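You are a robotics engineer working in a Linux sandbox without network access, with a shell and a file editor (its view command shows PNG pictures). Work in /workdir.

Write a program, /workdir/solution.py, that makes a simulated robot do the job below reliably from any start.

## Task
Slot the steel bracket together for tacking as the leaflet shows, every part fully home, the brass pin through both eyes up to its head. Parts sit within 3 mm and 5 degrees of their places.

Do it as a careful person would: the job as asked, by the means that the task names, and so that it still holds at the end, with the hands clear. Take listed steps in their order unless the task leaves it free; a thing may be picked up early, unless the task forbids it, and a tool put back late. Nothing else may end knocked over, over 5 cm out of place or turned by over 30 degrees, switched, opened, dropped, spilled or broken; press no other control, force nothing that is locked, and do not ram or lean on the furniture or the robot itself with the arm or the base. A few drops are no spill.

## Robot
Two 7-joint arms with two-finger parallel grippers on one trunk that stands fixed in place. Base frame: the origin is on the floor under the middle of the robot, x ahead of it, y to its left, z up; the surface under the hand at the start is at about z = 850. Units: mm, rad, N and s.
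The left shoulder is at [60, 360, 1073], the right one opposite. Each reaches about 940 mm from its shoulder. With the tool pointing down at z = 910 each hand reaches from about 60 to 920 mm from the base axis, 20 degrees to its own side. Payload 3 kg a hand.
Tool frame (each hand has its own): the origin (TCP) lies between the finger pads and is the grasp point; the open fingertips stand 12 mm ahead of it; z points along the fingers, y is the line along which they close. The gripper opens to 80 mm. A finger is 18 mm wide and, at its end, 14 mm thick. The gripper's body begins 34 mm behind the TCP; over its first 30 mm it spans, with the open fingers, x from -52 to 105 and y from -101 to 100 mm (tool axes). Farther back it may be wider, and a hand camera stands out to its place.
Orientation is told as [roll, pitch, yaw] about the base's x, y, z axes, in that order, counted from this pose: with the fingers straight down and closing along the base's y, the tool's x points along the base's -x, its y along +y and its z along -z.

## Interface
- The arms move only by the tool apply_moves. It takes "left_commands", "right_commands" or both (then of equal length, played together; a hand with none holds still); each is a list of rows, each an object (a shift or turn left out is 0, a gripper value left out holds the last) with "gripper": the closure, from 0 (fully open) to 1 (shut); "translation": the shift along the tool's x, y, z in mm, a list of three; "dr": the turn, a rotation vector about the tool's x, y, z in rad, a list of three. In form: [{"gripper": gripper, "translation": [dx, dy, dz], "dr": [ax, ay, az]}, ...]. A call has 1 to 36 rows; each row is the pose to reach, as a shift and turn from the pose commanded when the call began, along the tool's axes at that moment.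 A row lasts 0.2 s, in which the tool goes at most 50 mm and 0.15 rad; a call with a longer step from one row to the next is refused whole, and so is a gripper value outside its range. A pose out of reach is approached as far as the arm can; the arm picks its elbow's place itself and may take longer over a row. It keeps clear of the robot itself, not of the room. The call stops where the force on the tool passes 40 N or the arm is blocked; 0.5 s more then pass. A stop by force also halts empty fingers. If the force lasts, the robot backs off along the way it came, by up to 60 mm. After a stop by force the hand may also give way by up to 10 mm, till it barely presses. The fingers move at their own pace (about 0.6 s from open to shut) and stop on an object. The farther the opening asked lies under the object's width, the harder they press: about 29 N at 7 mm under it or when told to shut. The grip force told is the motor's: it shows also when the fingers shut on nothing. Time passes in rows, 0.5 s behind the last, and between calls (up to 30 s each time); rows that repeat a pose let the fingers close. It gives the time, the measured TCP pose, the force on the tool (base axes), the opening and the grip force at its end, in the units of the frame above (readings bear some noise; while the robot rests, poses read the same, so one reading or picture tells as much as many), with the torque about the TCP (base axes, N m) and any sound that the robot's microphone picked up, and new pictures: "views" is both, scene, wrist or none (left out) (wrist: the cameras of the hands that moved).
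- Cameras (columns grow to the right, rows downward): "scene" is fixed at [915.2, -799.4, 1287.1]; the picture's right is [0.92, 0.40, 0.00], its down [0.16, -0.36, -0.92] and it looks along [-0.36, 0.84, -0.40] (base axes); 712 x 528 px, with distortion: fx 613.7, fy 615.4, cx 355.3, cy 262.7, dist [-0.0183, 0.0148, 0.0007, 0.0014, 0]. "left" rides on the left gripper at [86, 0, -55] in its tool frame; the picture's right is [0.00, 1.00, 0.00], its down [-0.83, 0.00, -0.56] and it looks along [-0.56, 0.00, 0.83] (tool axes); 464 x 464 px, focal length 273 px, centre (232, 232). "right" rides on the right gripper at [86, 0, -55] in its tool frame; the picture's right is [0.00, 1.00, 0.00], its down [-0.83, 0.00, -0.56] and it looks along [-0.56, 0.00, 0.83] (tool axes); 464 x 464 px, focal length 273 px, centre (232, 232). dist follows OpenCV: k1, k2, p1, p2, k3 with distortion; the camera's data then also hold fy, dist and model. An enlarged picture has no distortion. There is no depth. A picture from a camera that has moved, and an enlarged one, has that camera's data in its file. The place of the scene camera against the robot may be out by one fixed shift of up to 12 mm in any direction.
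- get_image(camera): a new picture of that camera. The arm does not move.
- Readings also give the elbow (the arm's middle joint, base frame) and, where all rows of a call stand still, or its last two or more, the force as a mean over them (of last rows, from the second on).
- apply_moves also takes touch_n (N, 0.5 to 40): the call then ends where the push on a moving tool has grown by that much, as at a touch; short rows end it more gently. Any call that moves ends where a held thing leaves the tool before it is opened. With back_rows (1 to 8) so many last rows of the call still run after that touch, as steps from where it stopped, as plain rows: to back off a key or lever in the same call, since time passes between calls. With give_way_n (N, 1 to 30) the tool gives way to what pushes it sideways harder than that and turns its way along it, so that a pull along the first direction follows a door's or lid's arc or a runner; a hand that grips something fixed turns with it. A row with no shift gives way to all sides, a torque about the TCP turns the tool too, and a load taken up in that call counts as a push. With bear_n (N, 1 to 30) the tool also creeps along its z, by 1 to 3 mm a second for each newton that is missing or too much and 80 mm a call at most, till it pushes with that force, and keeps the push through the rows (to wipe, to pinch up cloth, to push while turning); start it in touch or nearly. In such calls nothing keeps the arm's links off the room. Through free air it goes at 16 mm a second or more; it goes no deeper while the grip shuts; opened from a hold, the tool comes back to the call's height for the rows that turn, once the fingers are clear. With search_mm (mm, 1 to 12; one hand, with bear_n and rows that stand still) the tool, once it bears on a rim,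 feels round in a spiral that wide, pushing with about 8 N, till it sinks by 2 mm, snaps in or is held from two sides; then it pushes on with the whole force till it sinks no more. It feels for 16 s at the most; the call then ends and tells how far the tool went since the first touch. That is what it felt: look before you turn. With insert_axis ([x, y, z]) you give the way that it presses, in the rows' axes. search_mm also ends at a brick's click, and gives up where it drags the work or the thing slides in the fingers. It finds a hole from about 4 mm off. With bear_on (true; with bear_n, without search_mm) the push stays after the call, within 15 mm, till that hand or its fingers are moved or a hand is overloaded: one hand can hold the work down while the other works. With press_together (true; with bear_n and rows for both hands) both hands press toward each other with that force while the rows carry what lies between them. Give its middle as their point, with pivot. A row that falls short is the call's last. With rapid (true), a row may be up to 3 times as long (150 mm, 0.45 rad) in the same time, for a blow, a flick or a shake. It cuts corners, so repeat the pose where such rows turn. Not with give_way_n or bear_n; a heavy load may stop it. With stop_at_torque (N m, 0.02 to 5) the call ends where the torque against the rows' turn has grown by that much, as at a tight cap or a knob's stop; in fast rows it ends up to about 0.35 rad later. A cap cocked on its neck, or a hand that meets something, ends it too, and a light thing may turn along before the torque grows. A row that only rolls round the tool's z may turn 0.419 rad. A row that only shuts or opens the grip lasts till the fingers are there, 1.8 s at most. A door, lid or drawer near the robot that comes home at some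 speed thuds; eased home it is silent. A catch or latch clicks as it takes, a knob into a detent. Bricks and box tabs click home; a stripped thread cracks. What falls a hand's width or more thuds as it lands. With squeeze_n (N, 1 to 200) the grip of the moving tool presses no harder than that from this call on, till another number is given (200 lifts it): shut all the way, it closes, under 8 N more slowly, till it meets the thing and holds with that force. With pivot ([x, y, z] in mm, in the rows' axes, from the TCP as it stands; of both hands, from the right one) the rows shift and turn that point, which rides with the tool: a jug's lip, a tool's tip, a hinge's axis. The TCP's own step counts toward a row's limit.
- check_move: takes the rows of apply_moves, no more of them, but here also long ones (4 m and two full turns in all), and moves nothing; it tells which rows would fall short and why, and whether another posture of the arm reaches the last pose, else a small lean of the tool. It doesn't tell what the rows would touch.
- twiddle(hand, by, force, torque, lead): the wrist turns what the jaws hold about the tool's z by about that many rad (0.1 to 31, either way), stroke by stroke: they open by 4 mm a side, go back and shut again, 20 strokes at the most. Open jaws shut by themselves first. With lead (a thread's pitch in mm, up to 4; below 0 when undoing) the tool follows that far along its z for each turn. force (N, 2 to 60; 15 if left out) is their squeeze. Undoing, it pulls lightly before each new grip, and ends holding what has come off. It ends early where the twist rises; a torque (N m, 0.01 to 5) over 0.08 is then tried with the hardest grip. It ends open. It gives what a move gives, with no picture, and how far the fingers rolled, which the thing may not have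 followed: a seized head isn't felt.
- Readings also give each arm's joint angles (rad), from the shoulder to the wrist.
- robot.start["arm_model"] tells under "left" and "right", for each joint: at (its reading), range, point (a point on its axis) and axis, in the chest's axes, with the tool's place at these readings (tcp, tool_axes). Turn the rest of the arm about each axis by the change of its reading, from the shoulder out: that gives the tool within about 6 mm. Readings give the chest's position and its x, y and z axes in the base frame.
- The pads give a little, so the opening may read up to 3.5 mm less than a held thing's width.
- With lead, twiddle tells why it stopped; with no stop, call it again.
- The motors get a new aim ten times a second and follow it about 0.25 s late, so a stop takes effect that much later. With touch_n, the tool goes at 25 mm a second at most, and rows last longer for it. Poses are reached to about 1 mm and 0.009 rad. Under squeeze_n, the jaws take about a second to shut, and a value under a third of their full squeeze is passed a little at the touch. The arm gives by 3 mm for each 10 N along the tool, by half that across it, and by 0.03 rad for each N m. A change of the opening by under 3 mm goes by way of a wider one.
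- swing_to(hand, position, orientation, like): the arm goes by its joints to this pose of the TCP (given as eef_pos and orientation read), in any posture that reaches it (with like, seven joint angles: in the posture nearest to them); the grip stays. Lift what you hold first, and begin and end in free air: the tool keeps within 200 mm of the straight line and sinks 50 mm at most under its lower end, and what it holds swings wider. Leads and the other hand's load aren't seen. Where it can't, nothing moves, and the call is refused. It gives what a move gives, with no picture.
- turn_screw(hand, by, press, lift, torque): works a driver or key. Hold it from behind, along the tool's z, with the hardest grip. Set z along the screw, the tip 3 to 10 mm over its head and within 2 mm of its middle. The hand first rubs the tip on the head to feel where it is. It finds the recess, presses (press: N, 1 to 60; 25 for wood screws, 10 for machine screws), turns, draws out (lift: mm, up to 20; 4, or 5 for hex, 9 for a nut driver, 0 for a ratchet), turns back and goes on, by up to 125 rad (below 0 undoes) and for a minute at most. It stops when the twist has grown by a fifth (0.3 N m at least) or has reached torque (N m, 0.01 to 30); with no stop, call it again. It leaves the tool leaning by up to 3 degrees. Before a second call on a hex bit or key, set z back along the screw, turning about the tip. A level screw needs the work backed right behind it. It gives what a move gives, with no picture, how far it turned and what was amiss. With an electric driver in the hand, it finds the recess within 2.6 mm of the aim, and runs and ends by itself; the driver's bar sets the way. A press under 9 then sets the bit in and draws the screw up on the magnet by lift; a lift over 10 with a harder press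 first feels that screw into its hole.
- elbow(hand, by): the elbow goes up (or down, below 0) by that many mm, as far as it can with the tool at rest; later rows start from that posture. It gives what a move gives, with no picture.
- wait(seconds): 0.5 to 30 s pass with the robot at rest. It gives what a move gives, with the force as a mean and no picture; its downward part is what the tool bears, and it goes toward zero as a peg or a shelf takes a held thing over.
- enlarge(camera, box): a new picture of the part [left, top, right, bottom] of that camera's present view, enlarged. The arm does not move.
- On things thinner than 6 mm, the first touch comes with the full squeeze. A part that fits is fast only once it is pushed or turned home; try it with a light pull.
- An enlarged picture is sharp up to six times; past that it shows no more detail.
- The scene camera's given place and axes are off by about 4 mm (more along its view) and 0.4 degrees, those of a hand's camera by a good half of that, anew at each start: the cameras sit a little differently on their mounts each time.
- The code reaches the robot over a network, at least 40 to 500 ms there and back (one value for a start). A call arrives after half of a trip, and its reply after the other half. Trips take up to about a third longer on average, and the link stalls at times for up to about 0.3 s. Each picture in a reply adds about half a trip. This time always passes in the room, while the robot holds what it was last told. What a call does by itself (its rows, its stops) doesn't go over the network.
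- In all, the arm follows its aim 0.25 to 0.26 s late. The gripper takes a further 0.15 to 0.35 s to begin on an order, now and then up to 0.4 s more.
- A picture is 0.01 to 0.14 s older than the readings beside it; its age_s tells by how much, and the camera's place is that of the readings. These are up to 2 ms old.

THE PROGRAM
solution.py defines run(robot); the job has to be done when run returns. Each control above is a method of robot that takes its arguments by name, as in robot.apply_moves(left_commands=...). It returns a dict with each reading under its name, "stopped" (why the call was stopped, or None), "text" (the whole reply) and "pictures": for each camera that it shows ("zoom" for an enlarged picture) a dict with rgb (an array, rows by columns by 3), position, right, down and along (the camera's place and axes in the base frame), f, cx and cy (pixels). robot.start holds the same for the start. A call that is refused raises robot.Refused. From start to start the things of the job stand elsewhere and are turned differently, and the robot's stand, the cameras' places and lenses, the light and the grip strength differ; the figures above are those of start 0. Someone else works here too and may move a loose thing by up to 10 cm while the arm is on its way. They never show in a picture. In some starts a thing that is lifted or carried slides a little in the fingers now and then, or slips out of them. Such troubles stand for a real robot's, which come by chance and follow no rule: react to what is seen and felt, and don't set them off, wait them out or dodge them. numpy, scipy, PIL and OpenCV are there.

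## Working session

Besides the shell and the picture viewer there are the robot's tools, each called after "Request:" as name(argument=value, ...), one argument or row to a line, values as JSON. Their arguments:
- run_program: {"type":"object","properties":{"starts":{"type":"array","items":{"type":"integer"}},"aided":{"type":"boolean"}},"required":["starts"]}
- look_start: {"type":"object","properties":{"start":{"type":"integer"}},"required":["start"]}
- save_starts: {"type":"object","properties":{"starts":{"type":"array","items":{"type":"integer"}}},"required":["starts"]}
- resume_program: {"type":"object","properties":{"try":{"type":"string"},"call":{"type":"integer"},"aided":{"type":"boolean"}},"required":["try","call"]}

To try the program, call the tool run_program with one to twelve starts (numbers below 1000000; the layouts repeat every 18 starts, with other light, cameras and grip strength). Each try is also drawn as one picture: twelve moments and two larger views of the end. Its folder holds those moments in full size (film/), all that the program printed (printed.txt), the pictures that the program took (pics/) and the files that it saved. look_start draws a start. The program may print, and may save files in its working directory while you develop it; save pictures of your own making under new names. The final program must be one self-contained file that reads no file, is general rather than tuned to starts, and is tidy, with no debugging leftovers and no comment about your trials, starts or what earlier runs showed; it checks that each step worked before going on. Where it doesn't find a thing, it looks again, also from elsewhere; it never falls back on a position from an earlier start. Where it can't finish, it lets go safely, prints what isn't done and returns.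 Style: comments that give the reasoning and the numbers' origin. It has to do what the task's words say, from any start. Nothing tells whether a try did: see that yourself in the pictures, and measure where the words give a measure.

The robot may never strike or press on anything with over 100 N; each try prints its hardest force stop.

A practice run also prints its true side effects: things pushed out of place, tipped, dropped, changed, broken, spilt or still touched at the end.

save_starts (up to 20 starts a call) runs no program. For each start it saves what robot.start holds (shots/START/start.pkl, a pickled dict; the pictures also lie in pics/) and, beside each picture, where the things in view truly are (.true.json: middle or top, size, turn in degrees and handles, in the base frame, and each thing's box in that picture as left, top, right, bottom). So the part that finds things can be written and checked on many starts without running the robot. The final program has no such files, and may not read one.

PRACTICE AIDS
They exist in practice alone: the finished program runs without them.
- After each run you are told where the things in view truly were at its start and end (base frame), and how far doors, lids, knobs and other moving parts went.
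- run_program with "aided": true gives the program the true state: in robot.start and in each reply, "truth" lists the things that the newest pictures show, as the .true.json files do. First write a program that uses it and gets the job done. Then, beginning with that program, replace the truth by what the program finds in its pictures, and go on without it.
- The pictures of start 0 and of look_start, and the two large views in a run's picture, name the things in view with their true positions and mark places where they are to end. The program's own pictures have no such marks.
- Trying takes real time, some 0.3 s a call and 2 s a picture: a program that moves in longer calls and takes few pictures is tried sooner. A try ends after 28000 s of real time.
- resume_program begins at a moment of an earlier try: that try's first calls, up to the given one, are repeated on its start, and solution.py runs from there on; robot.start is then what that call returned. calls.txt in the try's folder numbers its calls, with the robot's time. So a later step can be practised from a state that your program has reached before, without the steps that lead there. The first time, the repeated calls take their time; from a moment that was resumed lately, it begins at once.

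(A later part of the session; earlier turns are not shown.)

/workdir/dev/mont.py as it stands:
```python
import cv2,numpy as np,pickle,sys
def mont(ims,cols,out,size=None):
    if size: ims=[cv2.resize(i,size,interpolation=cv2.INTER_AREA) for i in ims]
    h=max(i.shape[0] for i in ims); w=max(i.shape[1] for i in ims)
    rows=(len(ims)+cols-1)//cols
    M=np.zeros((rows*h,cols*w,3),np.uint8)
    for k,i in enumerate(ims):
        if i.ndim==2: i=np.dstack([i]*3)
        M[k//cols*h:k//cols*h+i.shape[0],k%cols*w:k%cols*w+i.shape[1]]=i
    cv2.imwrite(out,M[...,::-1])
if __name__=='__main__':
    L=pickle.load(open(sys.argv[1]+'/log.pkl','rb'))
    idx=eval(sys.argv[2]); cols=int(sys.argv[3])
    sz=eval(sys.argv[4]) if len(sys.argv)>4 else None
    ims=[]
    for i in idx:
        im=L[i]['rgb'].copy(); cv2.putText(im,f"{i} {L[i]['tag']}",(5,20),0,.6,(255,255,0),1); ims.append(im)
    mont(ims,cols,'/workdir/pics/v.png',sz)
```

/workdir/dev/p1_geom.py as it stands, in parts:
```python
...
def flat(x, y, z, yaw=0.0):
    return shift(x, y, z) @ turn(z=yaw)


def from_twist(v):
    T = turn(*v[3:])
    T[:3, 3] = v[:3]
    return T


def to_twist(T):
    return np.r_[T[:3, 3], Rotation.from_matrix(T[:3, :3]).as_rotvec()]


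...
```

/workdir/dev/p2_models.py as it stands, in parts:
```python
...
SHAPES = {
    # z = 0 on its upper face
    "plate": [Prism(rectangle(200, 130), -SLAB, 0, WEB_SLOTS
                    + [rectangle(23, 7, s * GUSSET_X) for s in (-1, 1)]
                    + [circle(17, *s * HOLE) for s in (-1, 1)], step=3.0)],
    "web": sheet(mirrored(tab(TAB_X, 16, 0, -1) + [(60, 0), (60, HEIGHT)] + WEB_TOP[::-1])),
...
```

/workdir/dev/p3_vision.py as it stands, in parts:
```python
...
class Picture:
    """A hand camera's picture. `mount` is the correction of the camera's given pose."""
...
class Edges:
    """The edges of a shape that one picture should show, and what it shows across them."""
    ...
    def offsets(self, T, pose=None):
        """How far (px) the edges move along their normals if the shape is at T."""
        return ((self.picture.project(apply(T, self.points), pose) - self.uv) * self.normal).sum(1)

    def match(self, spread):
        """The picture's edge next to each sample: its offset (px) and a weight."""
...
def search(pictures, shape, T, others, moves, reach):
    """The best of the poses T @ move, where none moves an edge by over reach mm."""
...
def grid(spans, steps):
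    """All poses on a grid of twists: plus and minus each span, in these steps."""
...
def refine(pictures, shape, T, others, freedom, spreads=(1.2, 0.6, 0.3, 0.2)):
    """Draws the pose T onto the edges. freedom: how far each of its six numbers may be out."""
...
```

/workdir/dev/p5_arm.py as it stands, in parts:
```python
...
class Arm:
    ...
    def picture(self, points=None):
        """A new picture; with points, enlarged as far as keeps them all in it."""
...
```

```bash
cd /workdir; cat runs/008_start13/printed.txt; python3 dev/mont.py runs/008_start13 "range(len(L))" 4 "(348,348)"
cd dev; cat > a6.py <<'E'
from dbg import *
import json,re,os
def truth(run):
    s=int(re.search(r'start(\d+)',run).group(1))%18; T={}
    for c in ['scene','left','right']:
        for t in json.load(open(f'/workdir/shots/{s}/pics/000_{c}.true.json'))['things']: T[(t['name'],tuple(t['centre']))]=t
    return list(T.values())
if __name__=='__main__':
 for run in sys.argv[1:]:
  L=pickle.load(open(run+'/log.pkl','rb'))
  M=np.eye(4)
  P=[Picture(p,M) for p in L if p['tag']=='cal']
  t=[t for t in truth(run) if 'foot' in t['name']][0]
  T=flat(*t['centre'][:2],858,np.radians(t['yaw'])); sh=SHAPES['plate']
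  obs=[]
  for p in P:
    t=search([p],sh,T,[],grid([8,8,0,0,0,.02],[1,1,1,1,1,.01]),11)
    t=refine([p],sh,t,[],np.array([5,5,5,.02,.02,.02]),(1.5,1,.6,.3,.2))
    e=Edges(p,sh,t,[],1); obs.append((e,*e.match(.2)))
  for usef in (1,0):
    def f(v,split=False):
      out=[]
      for e,d,m in obs:
        f0=e.picture.f; e.picture.f=f0*(1+usef*v[10])
        out.append((e.offsets(T@flat(*v[:4]),e.picture.given@from_twist(v[4:10]))-d)*np.sqrt(m)); e.picture.f=f0
      return out if split else np.r_[np.concatenate(out),v[10]*.001]
    r=least_squares(f,np.zeros(11),loss='cauchy',f_scale=.5,x_scale=[1,1,1,.01,1,1,1,.01,.01,.01,.01]); print(run[-8:],r.x,np.array([np.median(abs(o)) for o in f(r.x,1)]))
  print('   own',np.array([np.median(abs(d)*np.sqrt(m)) for e,d,m in obs]),'true mount',to_twist([p for p in L if p['tag']=='cal'][0]['lens']@from_twist(r.x[4:10])))
E
python3 a6.py ../runs/008_start13
```

```text
_start13 [ 0.532  0.201 -2.596  0.009 -0.331  1.22  -0.206  0.002  0.007 -0.003  0.002] [0.415 0.239 0.332 0.325 0.276]
_start13 [ 0.522  0.199 -2.568  0.009 -0.314  1.222  0.596  0.002  0.007 -0.003  0.   ] [0.405 0.253 0.339 0.307 0.259]
   own [0.345 0.183 0.243 0.278 0.239] true mount [ 83.654  -1.314 -53.891  -0.47   -0.458   1.516]
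```

View /workdir/pics/v.png

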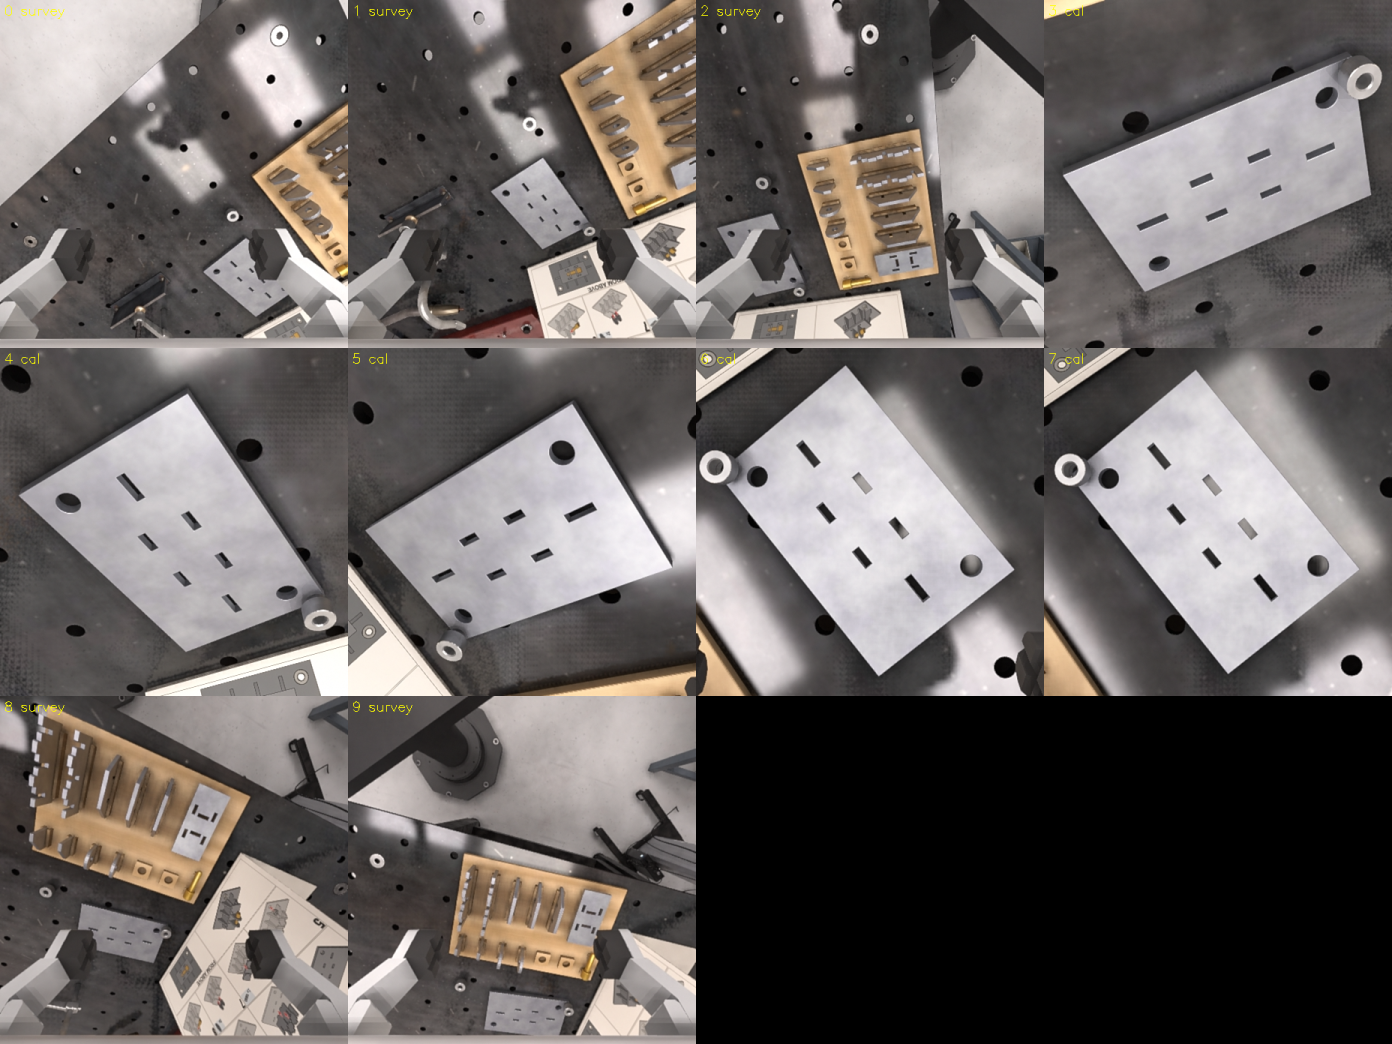

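```bash
cd /workdir; ls; ls dev runs; cat dev/p1_geom.py; cat dev/p2_models.py
```

```text
dev
lst.py
pics
runs
shots
solution.py
start0
dev:
a1.py
a2.py
a3.py
a4.py
a5.py
a6.py
base0.py
dbg.py
e1.py
e2.py
e3.py
e4.py
e5.py
e6.py
fit0.py
m6.pkl
mont.py
p1_geom.py
p2_models.py
p3_vision.py
p5_arm.py
rec.py

runs:
002_start3
003_start0
004_start0
005_start0
006_start4
007_start1
008_start13
import itertools

import cv2
import numpy as np
from scipy.optimize import least_squares
from scipy.spatial.transform import Rotation

# ---------------------------------------------------------------------------
# Poses: 4 x 4 matrices, mm and rad.
# ---------------------------------------------------------------------------
PI = np.pi
UP = np.array([0.0, 0.0, 1.0])
inv = np.linalg.inv
norm = np.linalg.norm


def unit(v):
    return np.asarray(v, float) / max(norm(v), 1e-9)


def wrap(angle, period=2 * PI):
    return (angle + period / 2) % period - period / 2


def shift(x=0.0, y=0.0, z=0.0):
    T = np.eye(4)
    T[:3, 3] = x, y, z
    return T


def turn(x=0.0, y=0.0, z=0.0):
    """The pose that turns by this rotation vector."""
    T = np.eye(4)
    T[:3, :3] = cv2.Rodrigues(np.array([x, y, z], float))[0]
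    return T


def flat(x, y, z, yaw=0.0):
    return shift(x, y, z) @ turn(z=yaw)


def from_twist(v):
    T = turn(*v[3:])
    T[:3, 3] = v[:3]
    return T


def to_twist(T):
    return np.r_[T[:3, 3], Rotation.from_matrix(T[:3, :3]).as_rotvec()]


def apply(T, points):
    return np.asarray(points, float) @ T[:3, :3].T + T[:3, 3]


def heading(T):
    return np.arctan2(T[1, 0], T[0, 0])


def raised(T, height):
    return shift(z=height) @ T


# ---------------------------------------------------------------------------
# Solids. Everything is built from prisms, which serve both to predict the
# edges in a picture and to measure the room that the hand has.
# ---------------------------------------------------------------------------
def rectangle(w, h, x=0.0, y=0.0):
    return np.array([[-w, -h], [w, -h], [w, h], [-w, h]]) / 2 + [x, y]


def circle(diameter, x=0.0, y=0.0, n=24):
    a = np.arange(n) * 2 * PI / n
    # The polygon straddles the circle, so that it is not too small on average.
    return np.c_[np.cos(a), np.sin(a)] * diameter / 2 * (1 + (PI / n) ** 2 / 3) + [x, y]


def mirrored(half):
    """A whole outline from its right half, listed from the bottom up."""
    half = np.array(half, float)
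    return np.vstack([half, half[::-1] * [-1, 1]])


class Prism:
    """An anticlockwise outline with holes, drawn out along z of its own frame."""

    def __init__(self, outline, low, high, holes=(), frame=None, step=2.5):
        self.frame = np.eye(4) if frame is None else frame
        self.low, self.high = low, high
        rings = [np.array(outline, float)] + [np.array(h, float)[::-1] for h in holes]
        self.a = np.vstack(rings)
        self.b = np.vstack([np.roll(r, -1, 0) for r in rings])
        corner, other = np.r_[self.a.min(0), low], np.r_[self.a.max(0), high]
        self.middle, self.half = (corner + other) / 2, (other - corner) / 2
        self.edges = self._edge_samples(rings, step)

    def _edge_samples(self, rings, step):
        """Rows of point, tangent, the two faces' normals and 1 for a real crease."""
        rows = []
        for ring in rings:
            sides = np.roll(ring, -1, 0) - ring
            tangents = np.c_[sides / norm(sides, axis=1)[:, None], np.zeros(len(ring))]
            normals = np.cross(tangents, UP)
            for i, (corner, side) in enumerate(zip(ring, sides)):
                count = max(1, round(norm(side) / step))
                for s in (np.arange(count) + 0.5) / count:
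                    for z, cap in ((self.low, -UP), (self.high, UP)):
                        rows.append([*(corner + s * side), z, *tangents[i], *cap, *normals[i], 1])
                count = max(1, round((self.high - self.low) / step))
                crease = normals[i] @ normals[i - 1] < 0.85
                for s in (np.arange(count) + 0.5) / count:
                    z = self.low + s * (self.high - self.low)
                    rows.append([*corner, z, *UP, *normals[i - 1], *normals[i], crease])
        rows = np.array(rows)
        for k in (0, 3, 6, 9):
            rows[:, k:k + 3] = rows[:, k:k + 3] @ self.frame[:3, :3].T
        rows[:, :3] += self.frame[:3, 3]
        return rows

    def _inside(self, xy):
        a, b, y = self.a, self.b, xy[:, 1:]
        across = a[:, 0] + (y - a[:, 1]) * (b[:, 0] - a[:, 0]) / (b[:, 1] - a[:, 1] + 1e-12)
        return (((a[:, 1] > y) != (b[:, 1] > y)) & (xy[:, :1] < across)).sum(1) % 2 == 1

    def hides(self, T, eye, points):
        """Which points lie behind this prism (its body at T) as seen from the eye."""
        back = inv(T @ self.frame)
        eye = apply(back, eye)
        ray = apply(back, points) - eye + 1e-9
        t0, t1 = (self.middle - self.half - eye) / ray, (self.middle + self.half - eye) / ray
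        enter = np.maximum(np.minimum(t0, t1).max(1), 0)
        leave = np.minimum(np.maximum(t0, t1).min(1), 1)
        hidden = enter < leave
        k = np.flatnonzero(hidden)
        if len(k):
            # Within the bounding box the ray is a segment in the outline's plane.
            p = eye[:2] + ray[k, :2] * enter[k, None]
            d = ray[k, :2] * (leave - enter)[k, None]
            e, w = self.b - self.a, self.a - p[:, None]
            den = d[:, :1] * e[:, 1] - d[:, 1:] * e[:, 0] + 1e-12
            s = (w[..., 0] * e[:, 1] - w[..., 1] * e[:, 0]) / den
            u = (w[..., 0] * d[:, 1:] - w[..., 1] * d[:, :1]) / den
            crosses = ((s > 0) & (s < 1) & (u >= 0) & (u <= 1)).any(1)
            hidden[k] = crosses | self._inside(p + d / 2)
        return hidden

    def distance(self, T, points, limit):
        """Signed distances of points from this prism, exact where under the limit."""
        p = apply(inv(T @ self.frame), points)
        outside = np.abs(p - self.middle) - self.half
        result = outside.max(1)
        k = np.flatnonzero(result < limit)
        if len(k):
            e, w = self.b - self.a, p[k, None, :2] - self.a
            s = np.clip((w * e).sum(2) / (e * e).sum(1), 0, 1)
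            d = np.sqrt(((w - s[..., None] * e) ** 2).sum(2).min(1))
            d = np.where(self._inside(p[k, :2]), -d, d)
            h = outside[k, 2]
            result[k] = np.where((d > 0) & (h > 0), np.hypot(d, h), np.maximum(d, h))
        return result


def block(sx, sy, low, high, x=0.0, y=0.0, step=2.5):
    return Prism(rectangle(sx, sy, x, y), low, high, step=step)


# ---------------------------------------------------------------------------
# The kit. Sizes are in mm, measured in enlarged pictures of the parts; the
# places are those of the leaflet's view from above. Each slot and hole is 1 mm
# larger than what goes into it.
# ---------------------------------------------------------------------------
TABLE_Z = 850.0
SHEET = 6.0     # webs, ribs, gussets and lugs
SLAB = 8.0      # foot plate and deck
TAB = 7.5       # how far tabs and the boss's spigot stand out
LEAD = 1.5      # chamfer on tabs and notches, in the sheet's plane only
HEIGHT = 50.0   # webs and ribs, without tabs
EYE = 24.0      # the lugs' eyes above the deck
RIB_X, WEB_Y, TAB_X, GUSSET_X, LUG_X = 44.0, 18.0, 22.0, 66.0, 15.0
HOLE = np.array([78.0, 42.0])


def tab(x, width, z, out):
    """Outline of a tab on the edge at z, pointing up (1) or down (-1), left to right."""
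    left, right, end = x - width / 2, x + width / 2, z + out * TAB
    return [(left, z), (left, end - out * LEAD), (left + LEAD, end),
            (right - LEAD, end), (right, end - out * LEAD), (right, z)]


def notch(x, z, inward):
    """Outline of a halving notch, left to right."""
    left, right, end = x - 3.5, x + 3.5, z + inward * HEIGHT / 2
    return [(left - LEAD, z), (left, z + inward * LEAD), (left, end),
            (right, end), (right, z + inward * LEAD), (right + LEAD, z)]


def sheet(outline, holes=()):
    """An upright part: x along it, y across it, z up from the edge that it stands on."""
    return [Prism(outline, -SHEET / 2, SHEET / 2, holes, turn(x=PI / 2), step=2.0)]


WEB_SLOTS = [rectangle(17, 7, sx * TAB_X, sy * WEB_Y) for sx in (-1, 1) for sy in (-1, 1)]
WEB_TOP = notch(0, HEIGHT, -1)[3:] + tab(TAB_X, 16, HEIGHT, 1) + notch(RIB_X, HEIGHT, -1)
LUG_TOP = [(20 * np.cos(a), EYE + 20 * np.sin(a)) for a in np.linspace(0, PI, 17)]
ALONG_X = turn(y=PI / 2)
SHAPES = {
    # z = 0 on its upper face
    "plate": [Prism(rectangle(200, 130), -SLAB, 0, WEB_SLOTS
                    + [rectangle(23, 7, s * GUSSET_X) for s in (-1, 1)]
                    + [circle(17, *s * HOLE) for s in (-1, 1)], step=3.0)],
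    "web": sheet(mirrored(tab(TAB_X, 16, 0, -1) + [(60, 0), (60, HEIGHT)] + WEB_TOP[::-1])),
    "rib": sheet(mirrored(notch(WEB_Y, 0, 1) + [(52, 0), (52, 10), (28, HEIGHT)])),
    # The toe points along +x.
    "gusset": sheet([(-20, 0)] + tab(0, 22, 0, -1) + [(20, 0), (20, 14), (-6, 44), (-20, 44)]),
    "lug": sheet([(-20, 0)] + tab(0, 22, 0, -1) + [(20, 0)] + LUG_TOP, [circle(13, 0, EYE)]),
    # z = 0 on its lower face
    "deck": [Prism(rectangle(124, 56), 0, SLAB,
                   WEB_SLOTS + [rectangle(7, 23, s * LUG_X) for s in (-1, 1)])],
    # z = 0 at the shoulder, the spigot below
    "boss": [Prism(circle(24), 0, 14.5, [circle(12, n=16)]), Prism(circle(16, n=16), -TAB, 0)],
    # x = 0 at the shoulder, the shank along +x
    "pin": [Prism(circle(20), -22, 0, frame=ALONG_X), Prism(circle(12), 0, 41, frame=ALONG_X),
            Prism(circle(9), 41, 45, frame=ALONG_X)],
}

# The rack has z = 0 on its board. A row of long parts and a row of short ones
# stand between wooden rails, 45 mm apart.
BOARD = 12.0
LONG_X, SHORT_X, FIRST_Y, PITCH = -45.0, 81.0, -145.0, 45.0
RACKED = (
    [("web", shift(LONG_X, FIRST_Y + PITCH * i, TAB)) for i in (0, 1)]
    + [("rib", shift(LONG_X, FIRST_Y + PITCH * i, 0)) for i in (2, 3, 4)]
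    + [("gusset", shift(SHORT_X, FIRST_Y + PITCH * i, TAB)) for i in (0, 1)]
    + [("lug", shift(SHORT_X, FIRST_Y + PITCH * i, TAB)) for i in (2, 3)]
    + [("deck", shift(LONG_X, 105, 10)), ("pin", flat(83, 147, 10, PI))])
RAIL_LENGTH = {"web": 100, "rib": 90, "gusset": 34, "lug": 34}
SHAPES["rack"] = (
    [block(230, 340, -BOARD, 0, step=5.0)]
    + [block(RAIL_LENGTH[kind], 5, 0, 12, T[0, 3], T[1, 3] + side * 6, step=5.0)
       for kind, T in RACKED if kind in RAIL_LENGTH for side in (-1, 1)]
    + [Prism(rectangle(32, 32, SHORT_X, y), 0, 8, [circle(18, SHORT_X, y)]) for y in (40, 92)])
```

```bash
cd /workdir; cat dev/p3_vision.py; cat dev/p5_arm.py
```

```text
# ---------------------------------------------------------------------------
# Vision: the edges of a solid are drawn into the pictures, and its pose is
# moved until they lie on the pictures' edges.
# ---------------------------------------------------------------------------
class Picture:
    """A hand camera's picture. `mount` is the correction of the camera's given pose."""

    def __init__(self, data, mount, blockers=()):
        u, _, vt = np.linalg.svd(np.column_stack([data["right"], data["down"], data["along"]]))
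        self.given = shift(*data["position"])
        self.given[:3, :3] = u @ vt
        self.mount = mount
        self.blockers = list(blockers)      # the hand's own fingers
        self.f, self.centre = float(data["f"]), np.array([data["cx"], data["cy"]], float)
        self.rgb = np.asarray(data["rgb"])
        self.size = np.array(self.rgb.shape[1::-1])
        # The square root evens out the contrast of dark and light areas.
        self.image = cv2.GaussianBlur(16 * np.sqrt(self.rgb.astype(np.float32) + 4), (0, 0), 0.7)

    @property
    def pose(self):
        return self.given @ self.mount

    def project(self, points, pose=None):
        p = apply(inv(self.pose if pose is None else pose), points)
        return self.centre + self.f * p[..., :2] / np.maximum(p[..., 2:], 1.0)

    def sample(self, uv, image=None):
        uv = uv.astype(np.float32) - 0.5     # pixel centres lie at half numbers
        return cv2.remap(self.image if image is None else image, uv[..., 0], uv[..., 1],
                         cv2.INTER_LINEAR, borderMode=cv2.BORDER_REPLICATE)

    def shows(self, points, others=(), border=4):
        """Which points are inside the picture and not behind one of the other bodies."""
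        uv = self.project(points)
        seen = ((uv > border) & (uv < self.size - border)).all(1)
        for shape, T in list(others) + self.blockers:
            for prism in shape:
                k = np.flatnonzero(seen)
                seen[k] = ~prism.hides(T, self.pose[:3, 3], points[k])
        return seen


class Edges:
    """The edges of a shape that one picture should show, and what it shows across them."""

    def __init__(self, picture, shape, T, others, reach):
        self.picture, self.T = picture, T
        rows = np.vstack([prism.edges for prism in shape])
        to_eye = apply(inv(T), picture.pose[:3, 3]) - rows[:, :3]
        front1 = (rows[:, 6:9] * to_eye).sum(1) > 0
        front2 = (rows[:, 9:12] * to_eye).sum(1) > 0
        keep = (front1 != front2) | (front1 & (rows[:, 12] > 0))
        # An edge seen end on has no direction in the picture.
        keep &= np.abs((rows[:, 3:6] * to_eye).sum(1)) < 0.96 * norm(to_eye, axis=1)
        rows = rows[keep]
        lifted = apply(T, rows[:, :3] + 0.15 * (rows[:, 6:9] + rows[:, 9:12]))
        rows = rows[picture.shows(lifted, [(shape, T)] + list(others))]
        self.rows, self.points = rows, rows[:, :3]
        if not len(rows):
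            return
        self.uv = picture.project(apply(T, self.points))
        along = picture.project(apply(T, self.points + 0.2 * rows[:, 3:6])) - self.uv
        length = norm(along, axis=1)[:, None] + 1e-9
        self.normal = along[:, ::-1] / length * [-1, 1]
        self.scale = picture.f / apply(inv(picture.pose) @ T, self.points)[:, 2]   # px a mm
        self.reach = int(np.clip(reach * np.median(self.scale) + 3, 4, 120))
        self.strength = self._profiles(along / length * np.clip(length * 2, 0.6, 3))

    def _profiles(self, stride):
        """Edge strength (0 to 1) at each half pixel along the normals."""
        steps = np.arange(-2 * self.reach - 1, 2 * self.reach + 2) / 2
        line = self.uv[:, None] + steps[:, None] * self.normal[:, None]
        colour = np.mean([self.picture.sample(line + k * stride[:, None])
                          for k in (-2, -1, 0, 1, 2)], 0)
        change = colour[:, 2:] - colour[:, :-2]
        grey = change.mean(2)
        # Steel against wood differs more in hue than in brightness.
        self.gradient = np.hypot(grey, 1.5 * (change[..., 0] - change[..., 2]))
        self.noise = max(0.35, float(np.percentile(self.gradient, 30)))
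        strength = self.gradient ** 2 / (self.gradient ** 2 + (5 * self.noise) ** 2)
        # Only the crest of an edge counts, so that strong edges do not pull from afar.
        crest = cv2.dilate(self.gradient, np.ones((1, 7), np.uint8))
        return strength * (self.gradient / (crest + 1e-6)) ** 2

    def offsets(self, T, pose=None):
        """How far (px) the edges move along their normals if the shape is at T."""
        return ((self.picture.project(apply(T, self.points), pose) - self.uv) * self.normal).sum(1)

    def match(self, spread):
        """The picture's edge next to each sample: its offset (px) and a weight."""
        g, rows = self.gradient, np.arange(len(self.points))
        steps = np.arange(g.shape[1]) / 2 - self.reach
        sigma = np.maximum(spread * self.scale, 1.2)[:, None]
        peak = np.zeros(g.shape, bool)
        peak[:, 1:-1] = (g[:, 1:-1] >= g[:, :-2]) & (g[:, 1:-1] > g[:, 2:])
        merit = peak * self.strength * np.exp(-0.5 * (steps / sigma) ** 2)
        k = np.clip(merit.argmax(1), 1, g.shape[1] - 2)
        before, at, after = g[rows, k - 1], g[rows, k], g[rows, k + 1]
        fine = 0.25 * (before - after) / np.minimum(before - 2 * at + after, -1e-6)
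        return steps[k] + np.clip(fine, -0.5, 0.5), merit[rows, k]


def edges_in(pictures, shape, T, others, reach):
    found = [Edges(p, shape, T, others, reach) for p in pictures]
    return [e for e in found if len(e.points) >= 4]


def search(pictures, shape, T, others, moves, reach):
    """The best of the poses T @ move, where none moves an edge by over reach mm."""
    sets = edges_in(pictures, shape, T, others, reach)
    poses = T @ moves
    total = np.zeros(len(poses))
    for e in sets:
        blurred = cv2.GaussianBlur(e.strength, (0, 0), max(1.0, 0.6 * np.median(e.scale)), sigmaY=1e-3)
        seen = inv(e.picture.pose) @ poses
        p = e.points @ seen[:, :3, :3].transpose(0, 2, 1) + seen[:, None, :3, 3]
        uv = e.picture.centre + e.picture.f * p[..., :2] / np.maximum(p[..., 2:], 1.0)
        k = np.rint(2 * (((uv - e.uv) * e.normal).sum(2) + e.reach)).astype(int)
        total += blurred[np.arange(len(e.points)), np.clip(k, 0, blurred.shape[1] - 1)].sum(1)
    return poses[total.argmax()]


def grid(spans, steps):
    """All poses on a grid of twists: plus and minus each span, in these steps."""
    axes = [np.arange(-round(s / d), round(s / d) + 1) * d for s, d in zip(spans, steps)]
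    twists = np.array(list(itertools.product(*axes)))
    poses = np.tile(np.eye(4), (len(twists), 1, 1))
    poses[:, :3, :3] = Rotation.from_rotvec(twists[:, 3:]).as_matrix()
    poses[:, :3, 3] = twists[:, :3]
    return poses


def refine(pictures, shape, T, others, freedom, spreads=(1.2, 0.6, 0.3, 0.2)):
    """Draws the pose T onto the edges. freedom: how far each of its six numbers may be out."""
    start, freedom = T, np.maximum(freedom, 1e-5)
    for spread in spreads:
        sets = edges_in(pictures, shape, T, others, 2.5 * spread)
        if not sets:
            break
        matches = [e.match(spread) for e in sets]
        target = np.concatenate([m[0] for m in matches])
        merit = np.concatenate([m[1] for m in matches])
        sigma = np.concatenate([np.maximum(spread * e.scale, 1.0) for e in sets]) * 0.6
        nudges = np.array([0.1, 0.1, 0.1, 0.002, 0.002, 0.002])
        J = np.column_stack([np.concatenate([e.offsets(T @ from_twist(d)) for e in sets])
                             for d in np.diag(nudges)]) / nudges
        so_far, step = to_twist(inv(start) @ T), np.zeros(6)
        for _ in range(6):
            weight = merit / sigma ** 2 / (1 + ((target - J @ step) / sigma) ** 2) ** 2
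            step = np.linalg.solve(J.T @ (J * weight[:, None]) + np.diag(freedom ** -2.0),
                                   J.T @ (weight * target) - so_far / freedom ** 2)
        T = T @ from_twist(step)
    return T


def support(pictures, shape, T, others, spread=0.25):
    """The share of the shape's edges that the pictures confirm, and how many were in view."""
    merits = [e.match(spread)[1] for e in edges_in(pictures, shape, T, others, 1.5)]
    if not merits:
        return 0.0, 0
    merits = np.concatenate(merits)
    return float(merits.mean()), len(merits)


# ---------------------------------------------------------------------------
# The arms.
# ---------------------------------------------------------------------------
DOWN = np.diag([-1.0, 1.0, -1.0, 1.0])     # the tool at orientation [0, 0, 0]
FULL_GAP = 80.0
TIP = 12.0              # fingertips ahead of the TCP
STRETCH = 690.0         # shoulder to wrist: check_move finds the arm stretched at 695
CARRY_Z = TABLE_Z + 150     # a web hangs 50 under the TCP, and the rack is 77 high
LOOK_Z = TABLE_Z + 225      # above clamps and the like, which stand up to 190 high


def tool_down(x, y, z, yaw, lean=(0.0, 0.0)):
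    """A tool pose. lean: the way that the fingers point off the vertical, its length in rad."""
    return shift(x, y, z) @ turn(lean[1], -lean[0]) @ turn(z=yaw) @ DOWN


def fingers(gap):
    """Both fingers in the tool frame: the pad, and the shank that slants outward behind it."""
    side = [(0, TIP), (0, -7), (9, -22), (9, -35), (26, -35), (26, -22), (14.5, -7), (14.5, TIP)]
    outline = np.array(side, float) + [gap / 2, 0]
    frame = np.array([[0, 0, 1, 0], [1, 0, 0, 0], [0, 1, 0, 0], [0, 0, 0, 1.0]])
    return [Prism(outline, -9.5, 9.5, frame=frame, step=4.0),
            Prism(outline, -9.5, 9.5, frame=turn(z=PI) @ frame, step=4.0)]


# The rest of the hand, from the task's figures and side views: the body, the
# box on its back, the camera on its stalk, and the round wrist.
HAND = [
    Prism([(19, -34), (-19, -34), (-27, -75), (-32, -130), (32, -130), (27, -75)], -101, 101,
          frame=turn(x=PI / 2), step=6.0),
    block(26, 36, -82, -45, x=-40, step=6.0),
    Prism([(96, -50), (73, -67), (28, -88), (28, -100), (85, -87), (109, -70)], -14, 14,
          frame=turn(x=PI / 2), step=6.0),
    Prism(circle(96, n=12), -250, -105, step=15.0)]


class Trouble(Exception):
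    """A step did not work; the message says how."""


class Arm:
    def __init__(self, robot, side):
        self.robot, self.side = robot, side
        start = robot.start
        self.shoulder = np.array(start["chest position"]) + (
            np.array(start["arm_model"][side]["point"][0]) @ np.array(start["chest axes"]))
        # The last joint's range is lopsided; this is its middle, as a turn from the arm's plane.
        self.mid_twist = 0.78 if side == "right" else -0.78
        self.mount = np.eye(4)
        self.calibrated = False
        self._read(start)
        self.aim = self.pose        # rows count from the commanded pose, so it is kept here
        self.lens = inv(self.pose) @ Picture(start["pictures"][side], self.mount).given

    def _read(self, reply):
        def get(name):
            return reply[f"{self.side}_{name}"]
        self.pose = shift(*get("eef_pos"))
        self.pose[:3, :3] = Rotation.from_euler("xyz", get("orientation")).as_matrix()
        self.pose = self.pose @ DOWN
        self.force = np.array(reply.get(f"{self.side}_mean force", get("wrist_force")), float)
        self.gap = float(get("finger_gap"))

    # -- reach ---------------------------------------------------------------
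    def posture(self, T):
        """Wrist point, forearm direction, mm of stretch to spare, rad of twist to spare.

        Lengths are those of arm_model: upper arm 327, forearm 393, the wrist
        point 207 behind the TCP and 88 to the side. The elbow is taken to be up.
        """
        z = T[:3, 2]
        behind = T[:3, 3] - 207 * z
        wrist = behind - 88 * unit((behind - self.shoulder) * [1, 1, 0])
        for _ in range(2):
            span = norm(wrist - self.shoulder)
            out = (wrist - self.shoulder) / span
            bend = np.arccos(np.clip((393 ** 2 + span ** 2 - 327 ** 2) / (2 * 393 * span), -1, 1))
            forearm = np.cos(bend + 0.21) * out - np.sin(bend + 0.21) * unit(UP - out[2] * out)
            link = unit(forearm - (forearm @ z) * z)
            wrist = behind - 88 * link
        twist = np.arctan2(-link @ T[:3, 1], -link @ T[:3, 0])
        span = norm(wrist - self.shoulder)
        # Near the robot's own trunk, or with the tool in line with the forearm, it moves badly.
        cramped = min(span - 280, 600 * (0.96 - forearm @ z))
        return wrist, forearm, min(STRETCH - span, cramped), 2.7 - abs(wrap(twist - self.mid_twist))

    def reaches(self, *poses):
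        return all(min(self.posture(T)[2:]) >= 0 for T in poses)

    def outward(self, point):
        """The level direction from the shoulder to the point."""
        return unit((np.asarray(point)[:2] - self.shoulder[:2]))

    def _coordinates(self, T):
        """Position, yaw and lean, with the yaw counted so that it never crosses the joint's stop."""
        z = T[:3, 2]
        lean = unit(z[:2]) * np.arccos(np.clip(-z[2], -1, 1))
        yaw = heading(inv(turn(lean[1], -lean[0])) @ T @ DOWN)
        out = self.outward(T[:3, 3] - 207 * z)
        middle = np.arctan2(out[1], out[0]) + self.mid_twist
        return np.r_[T[:3, 3], middle + wrap(yaw - middle), lean]

    def effort(self, T):
        """Roughly the number of rows from here to T."""
        d = self._coordinates(T) - self._coordinates(self.aim)
        return max(norm(d[:3]) / 45, norm(d[3:]) / 0.13)

    # -- moving --------------------------------------------------------------
    def play(self, poses, gap=None, **options):
        """One call through these poses. Returns why it was stopped, or None."""
        rows = []
        for T in poses:
            twist = to_twist(inv(self.aim) @ T)
            rows.append({"translation": twist[:3].tolist(), "dr": twist[3:].tolist()})
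        if gap is not None:
            rows[0]["gripper"] = float(np.clip(1 - gap / FULL_GAP, 0, 1))
        reply = self.robot.apply_moves(**{f"{self.side}_commands": rows}, **options)
        self._read(reply)
        self.reply = reply
        # The motors' aim moves in steps of 1 mm and 0.009 rad. Small differences are those
        # steps and are averaged; after a stop or a large difference the reading is the aim.
        error = to_twist(inv(poses[-1]) @ self.pose)
        if reply["stopped"] or "bear_n" in options or norm(error[:3]) > 2 or norm(error[3:]) > 0.015:
            error[:3] /= 0.25
            if norm(error[3:]) > 0.015:
                error[3:] /= 0.25
        self.aim = poses[-1] @ from_twist(0.25 * error)
        return reply["stopped"]

    def path(self, waypoints, step):
        """Poses through the waypoints, with a gentle start and end to each leg."""
        poses, here = [], self._coordinates(self.aim)
        for T in waypoints:
            there = self._coordinates(T)
            d = there - here
            length = max(norm(d[:3]) / step, norm(d[3:]) / 0.13)
            count = int(np.ceil(length + 1)) if length > 0.5 else 1
            speeds = np.ones(count)
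            speeds[[0, -1]] = 0.5
            for s in np.cumsum(speeds) / speeds.sum():
                c = here + s * d
                poses.append(tool_down(*c[:4], c[4:]))
            here = there
        return poses

    def move(self, *waypoints, step=45.0, rest=0, gap=None, **options):
        """Moves through the waypoints; `rest` more rows let the arm settle."""
        poses = self.path(waypoints, step)
        poses += poses[-1:] * rest
        for k in range(0, len(poses), 36):
            stopped = self.play(poses[k:k + 36], gap, **options)
            if stopped:
                return stopped
            if norm(self.pose[:3, 3] - poses[k:k + 36][-1][:3, 3]) > 12:
                return "the arm fell short"
        return None

    def travel(self, T, height=CARRY_Z, **options):
        """Goes to T by way of the free air above the given height."""
        def lifted(pose):
            return raised(pose, max(0.0, height - pose[2, 3]))
        ends = [lifted(end) for end in (self.aim, T) if end[2, 3] < height - 1]
        stopped = self.move(*ends, T, **options)
        if stopped:
            raise Trouble(f"the {self.side} arm did not get there: {stopped}")

    # -- looking -------------------------------------------------------------
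    def picture(self, points=None):
        """A new picture; with points, enlarged as far as keeps them all in it."""
        focal, size = self.robot.start["pictures"][self.side]["f"], 464
        box = None
        if points is not None:
            p = apply(inv(self.pose @ self.lens @ self.mount), points)
            uv = np.clip(size / 2 + focal * p[:, :2] / np.maximum(p[:, 2:], 1), 0, size)
            side = int(np.clip(np.ptp(uv, axis=0).max() + 16, size / 6, size))
            corner = np.clip((uv.min(0) + uv.max(0) - side) / 2, 0, size - side).astype(int)
            if side < 0.9 * size:
                box = [int(v) for v in (*corner, *(corner + side))]
        if box:
            data = self.robot.enlarge(camera=self.side, box=box)["pictures"]["zoom"]
        else:
            data = self.robot.get_image(camera=self.side)["pictures"][self.side]
        picture = Picture(data, self.mount)
        # The camera's given place is finer and later than the last reading of the pose.
        self.pose = picture.tool = picture.given @ inv(self.lens)
        picture.blockers = [(fingers(self.gap) + HAND[:1], self.pose)]
        return picture

    def facing(self, point, distance, yaw, lean):
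        """The tool pose that has the point in the middle of the picture."""
        R = tool_down(0, 0, 0, yaw, lean)
        return shift(*(point - apply(R @ self.lens, [0, 0, distance]))) @ R
```

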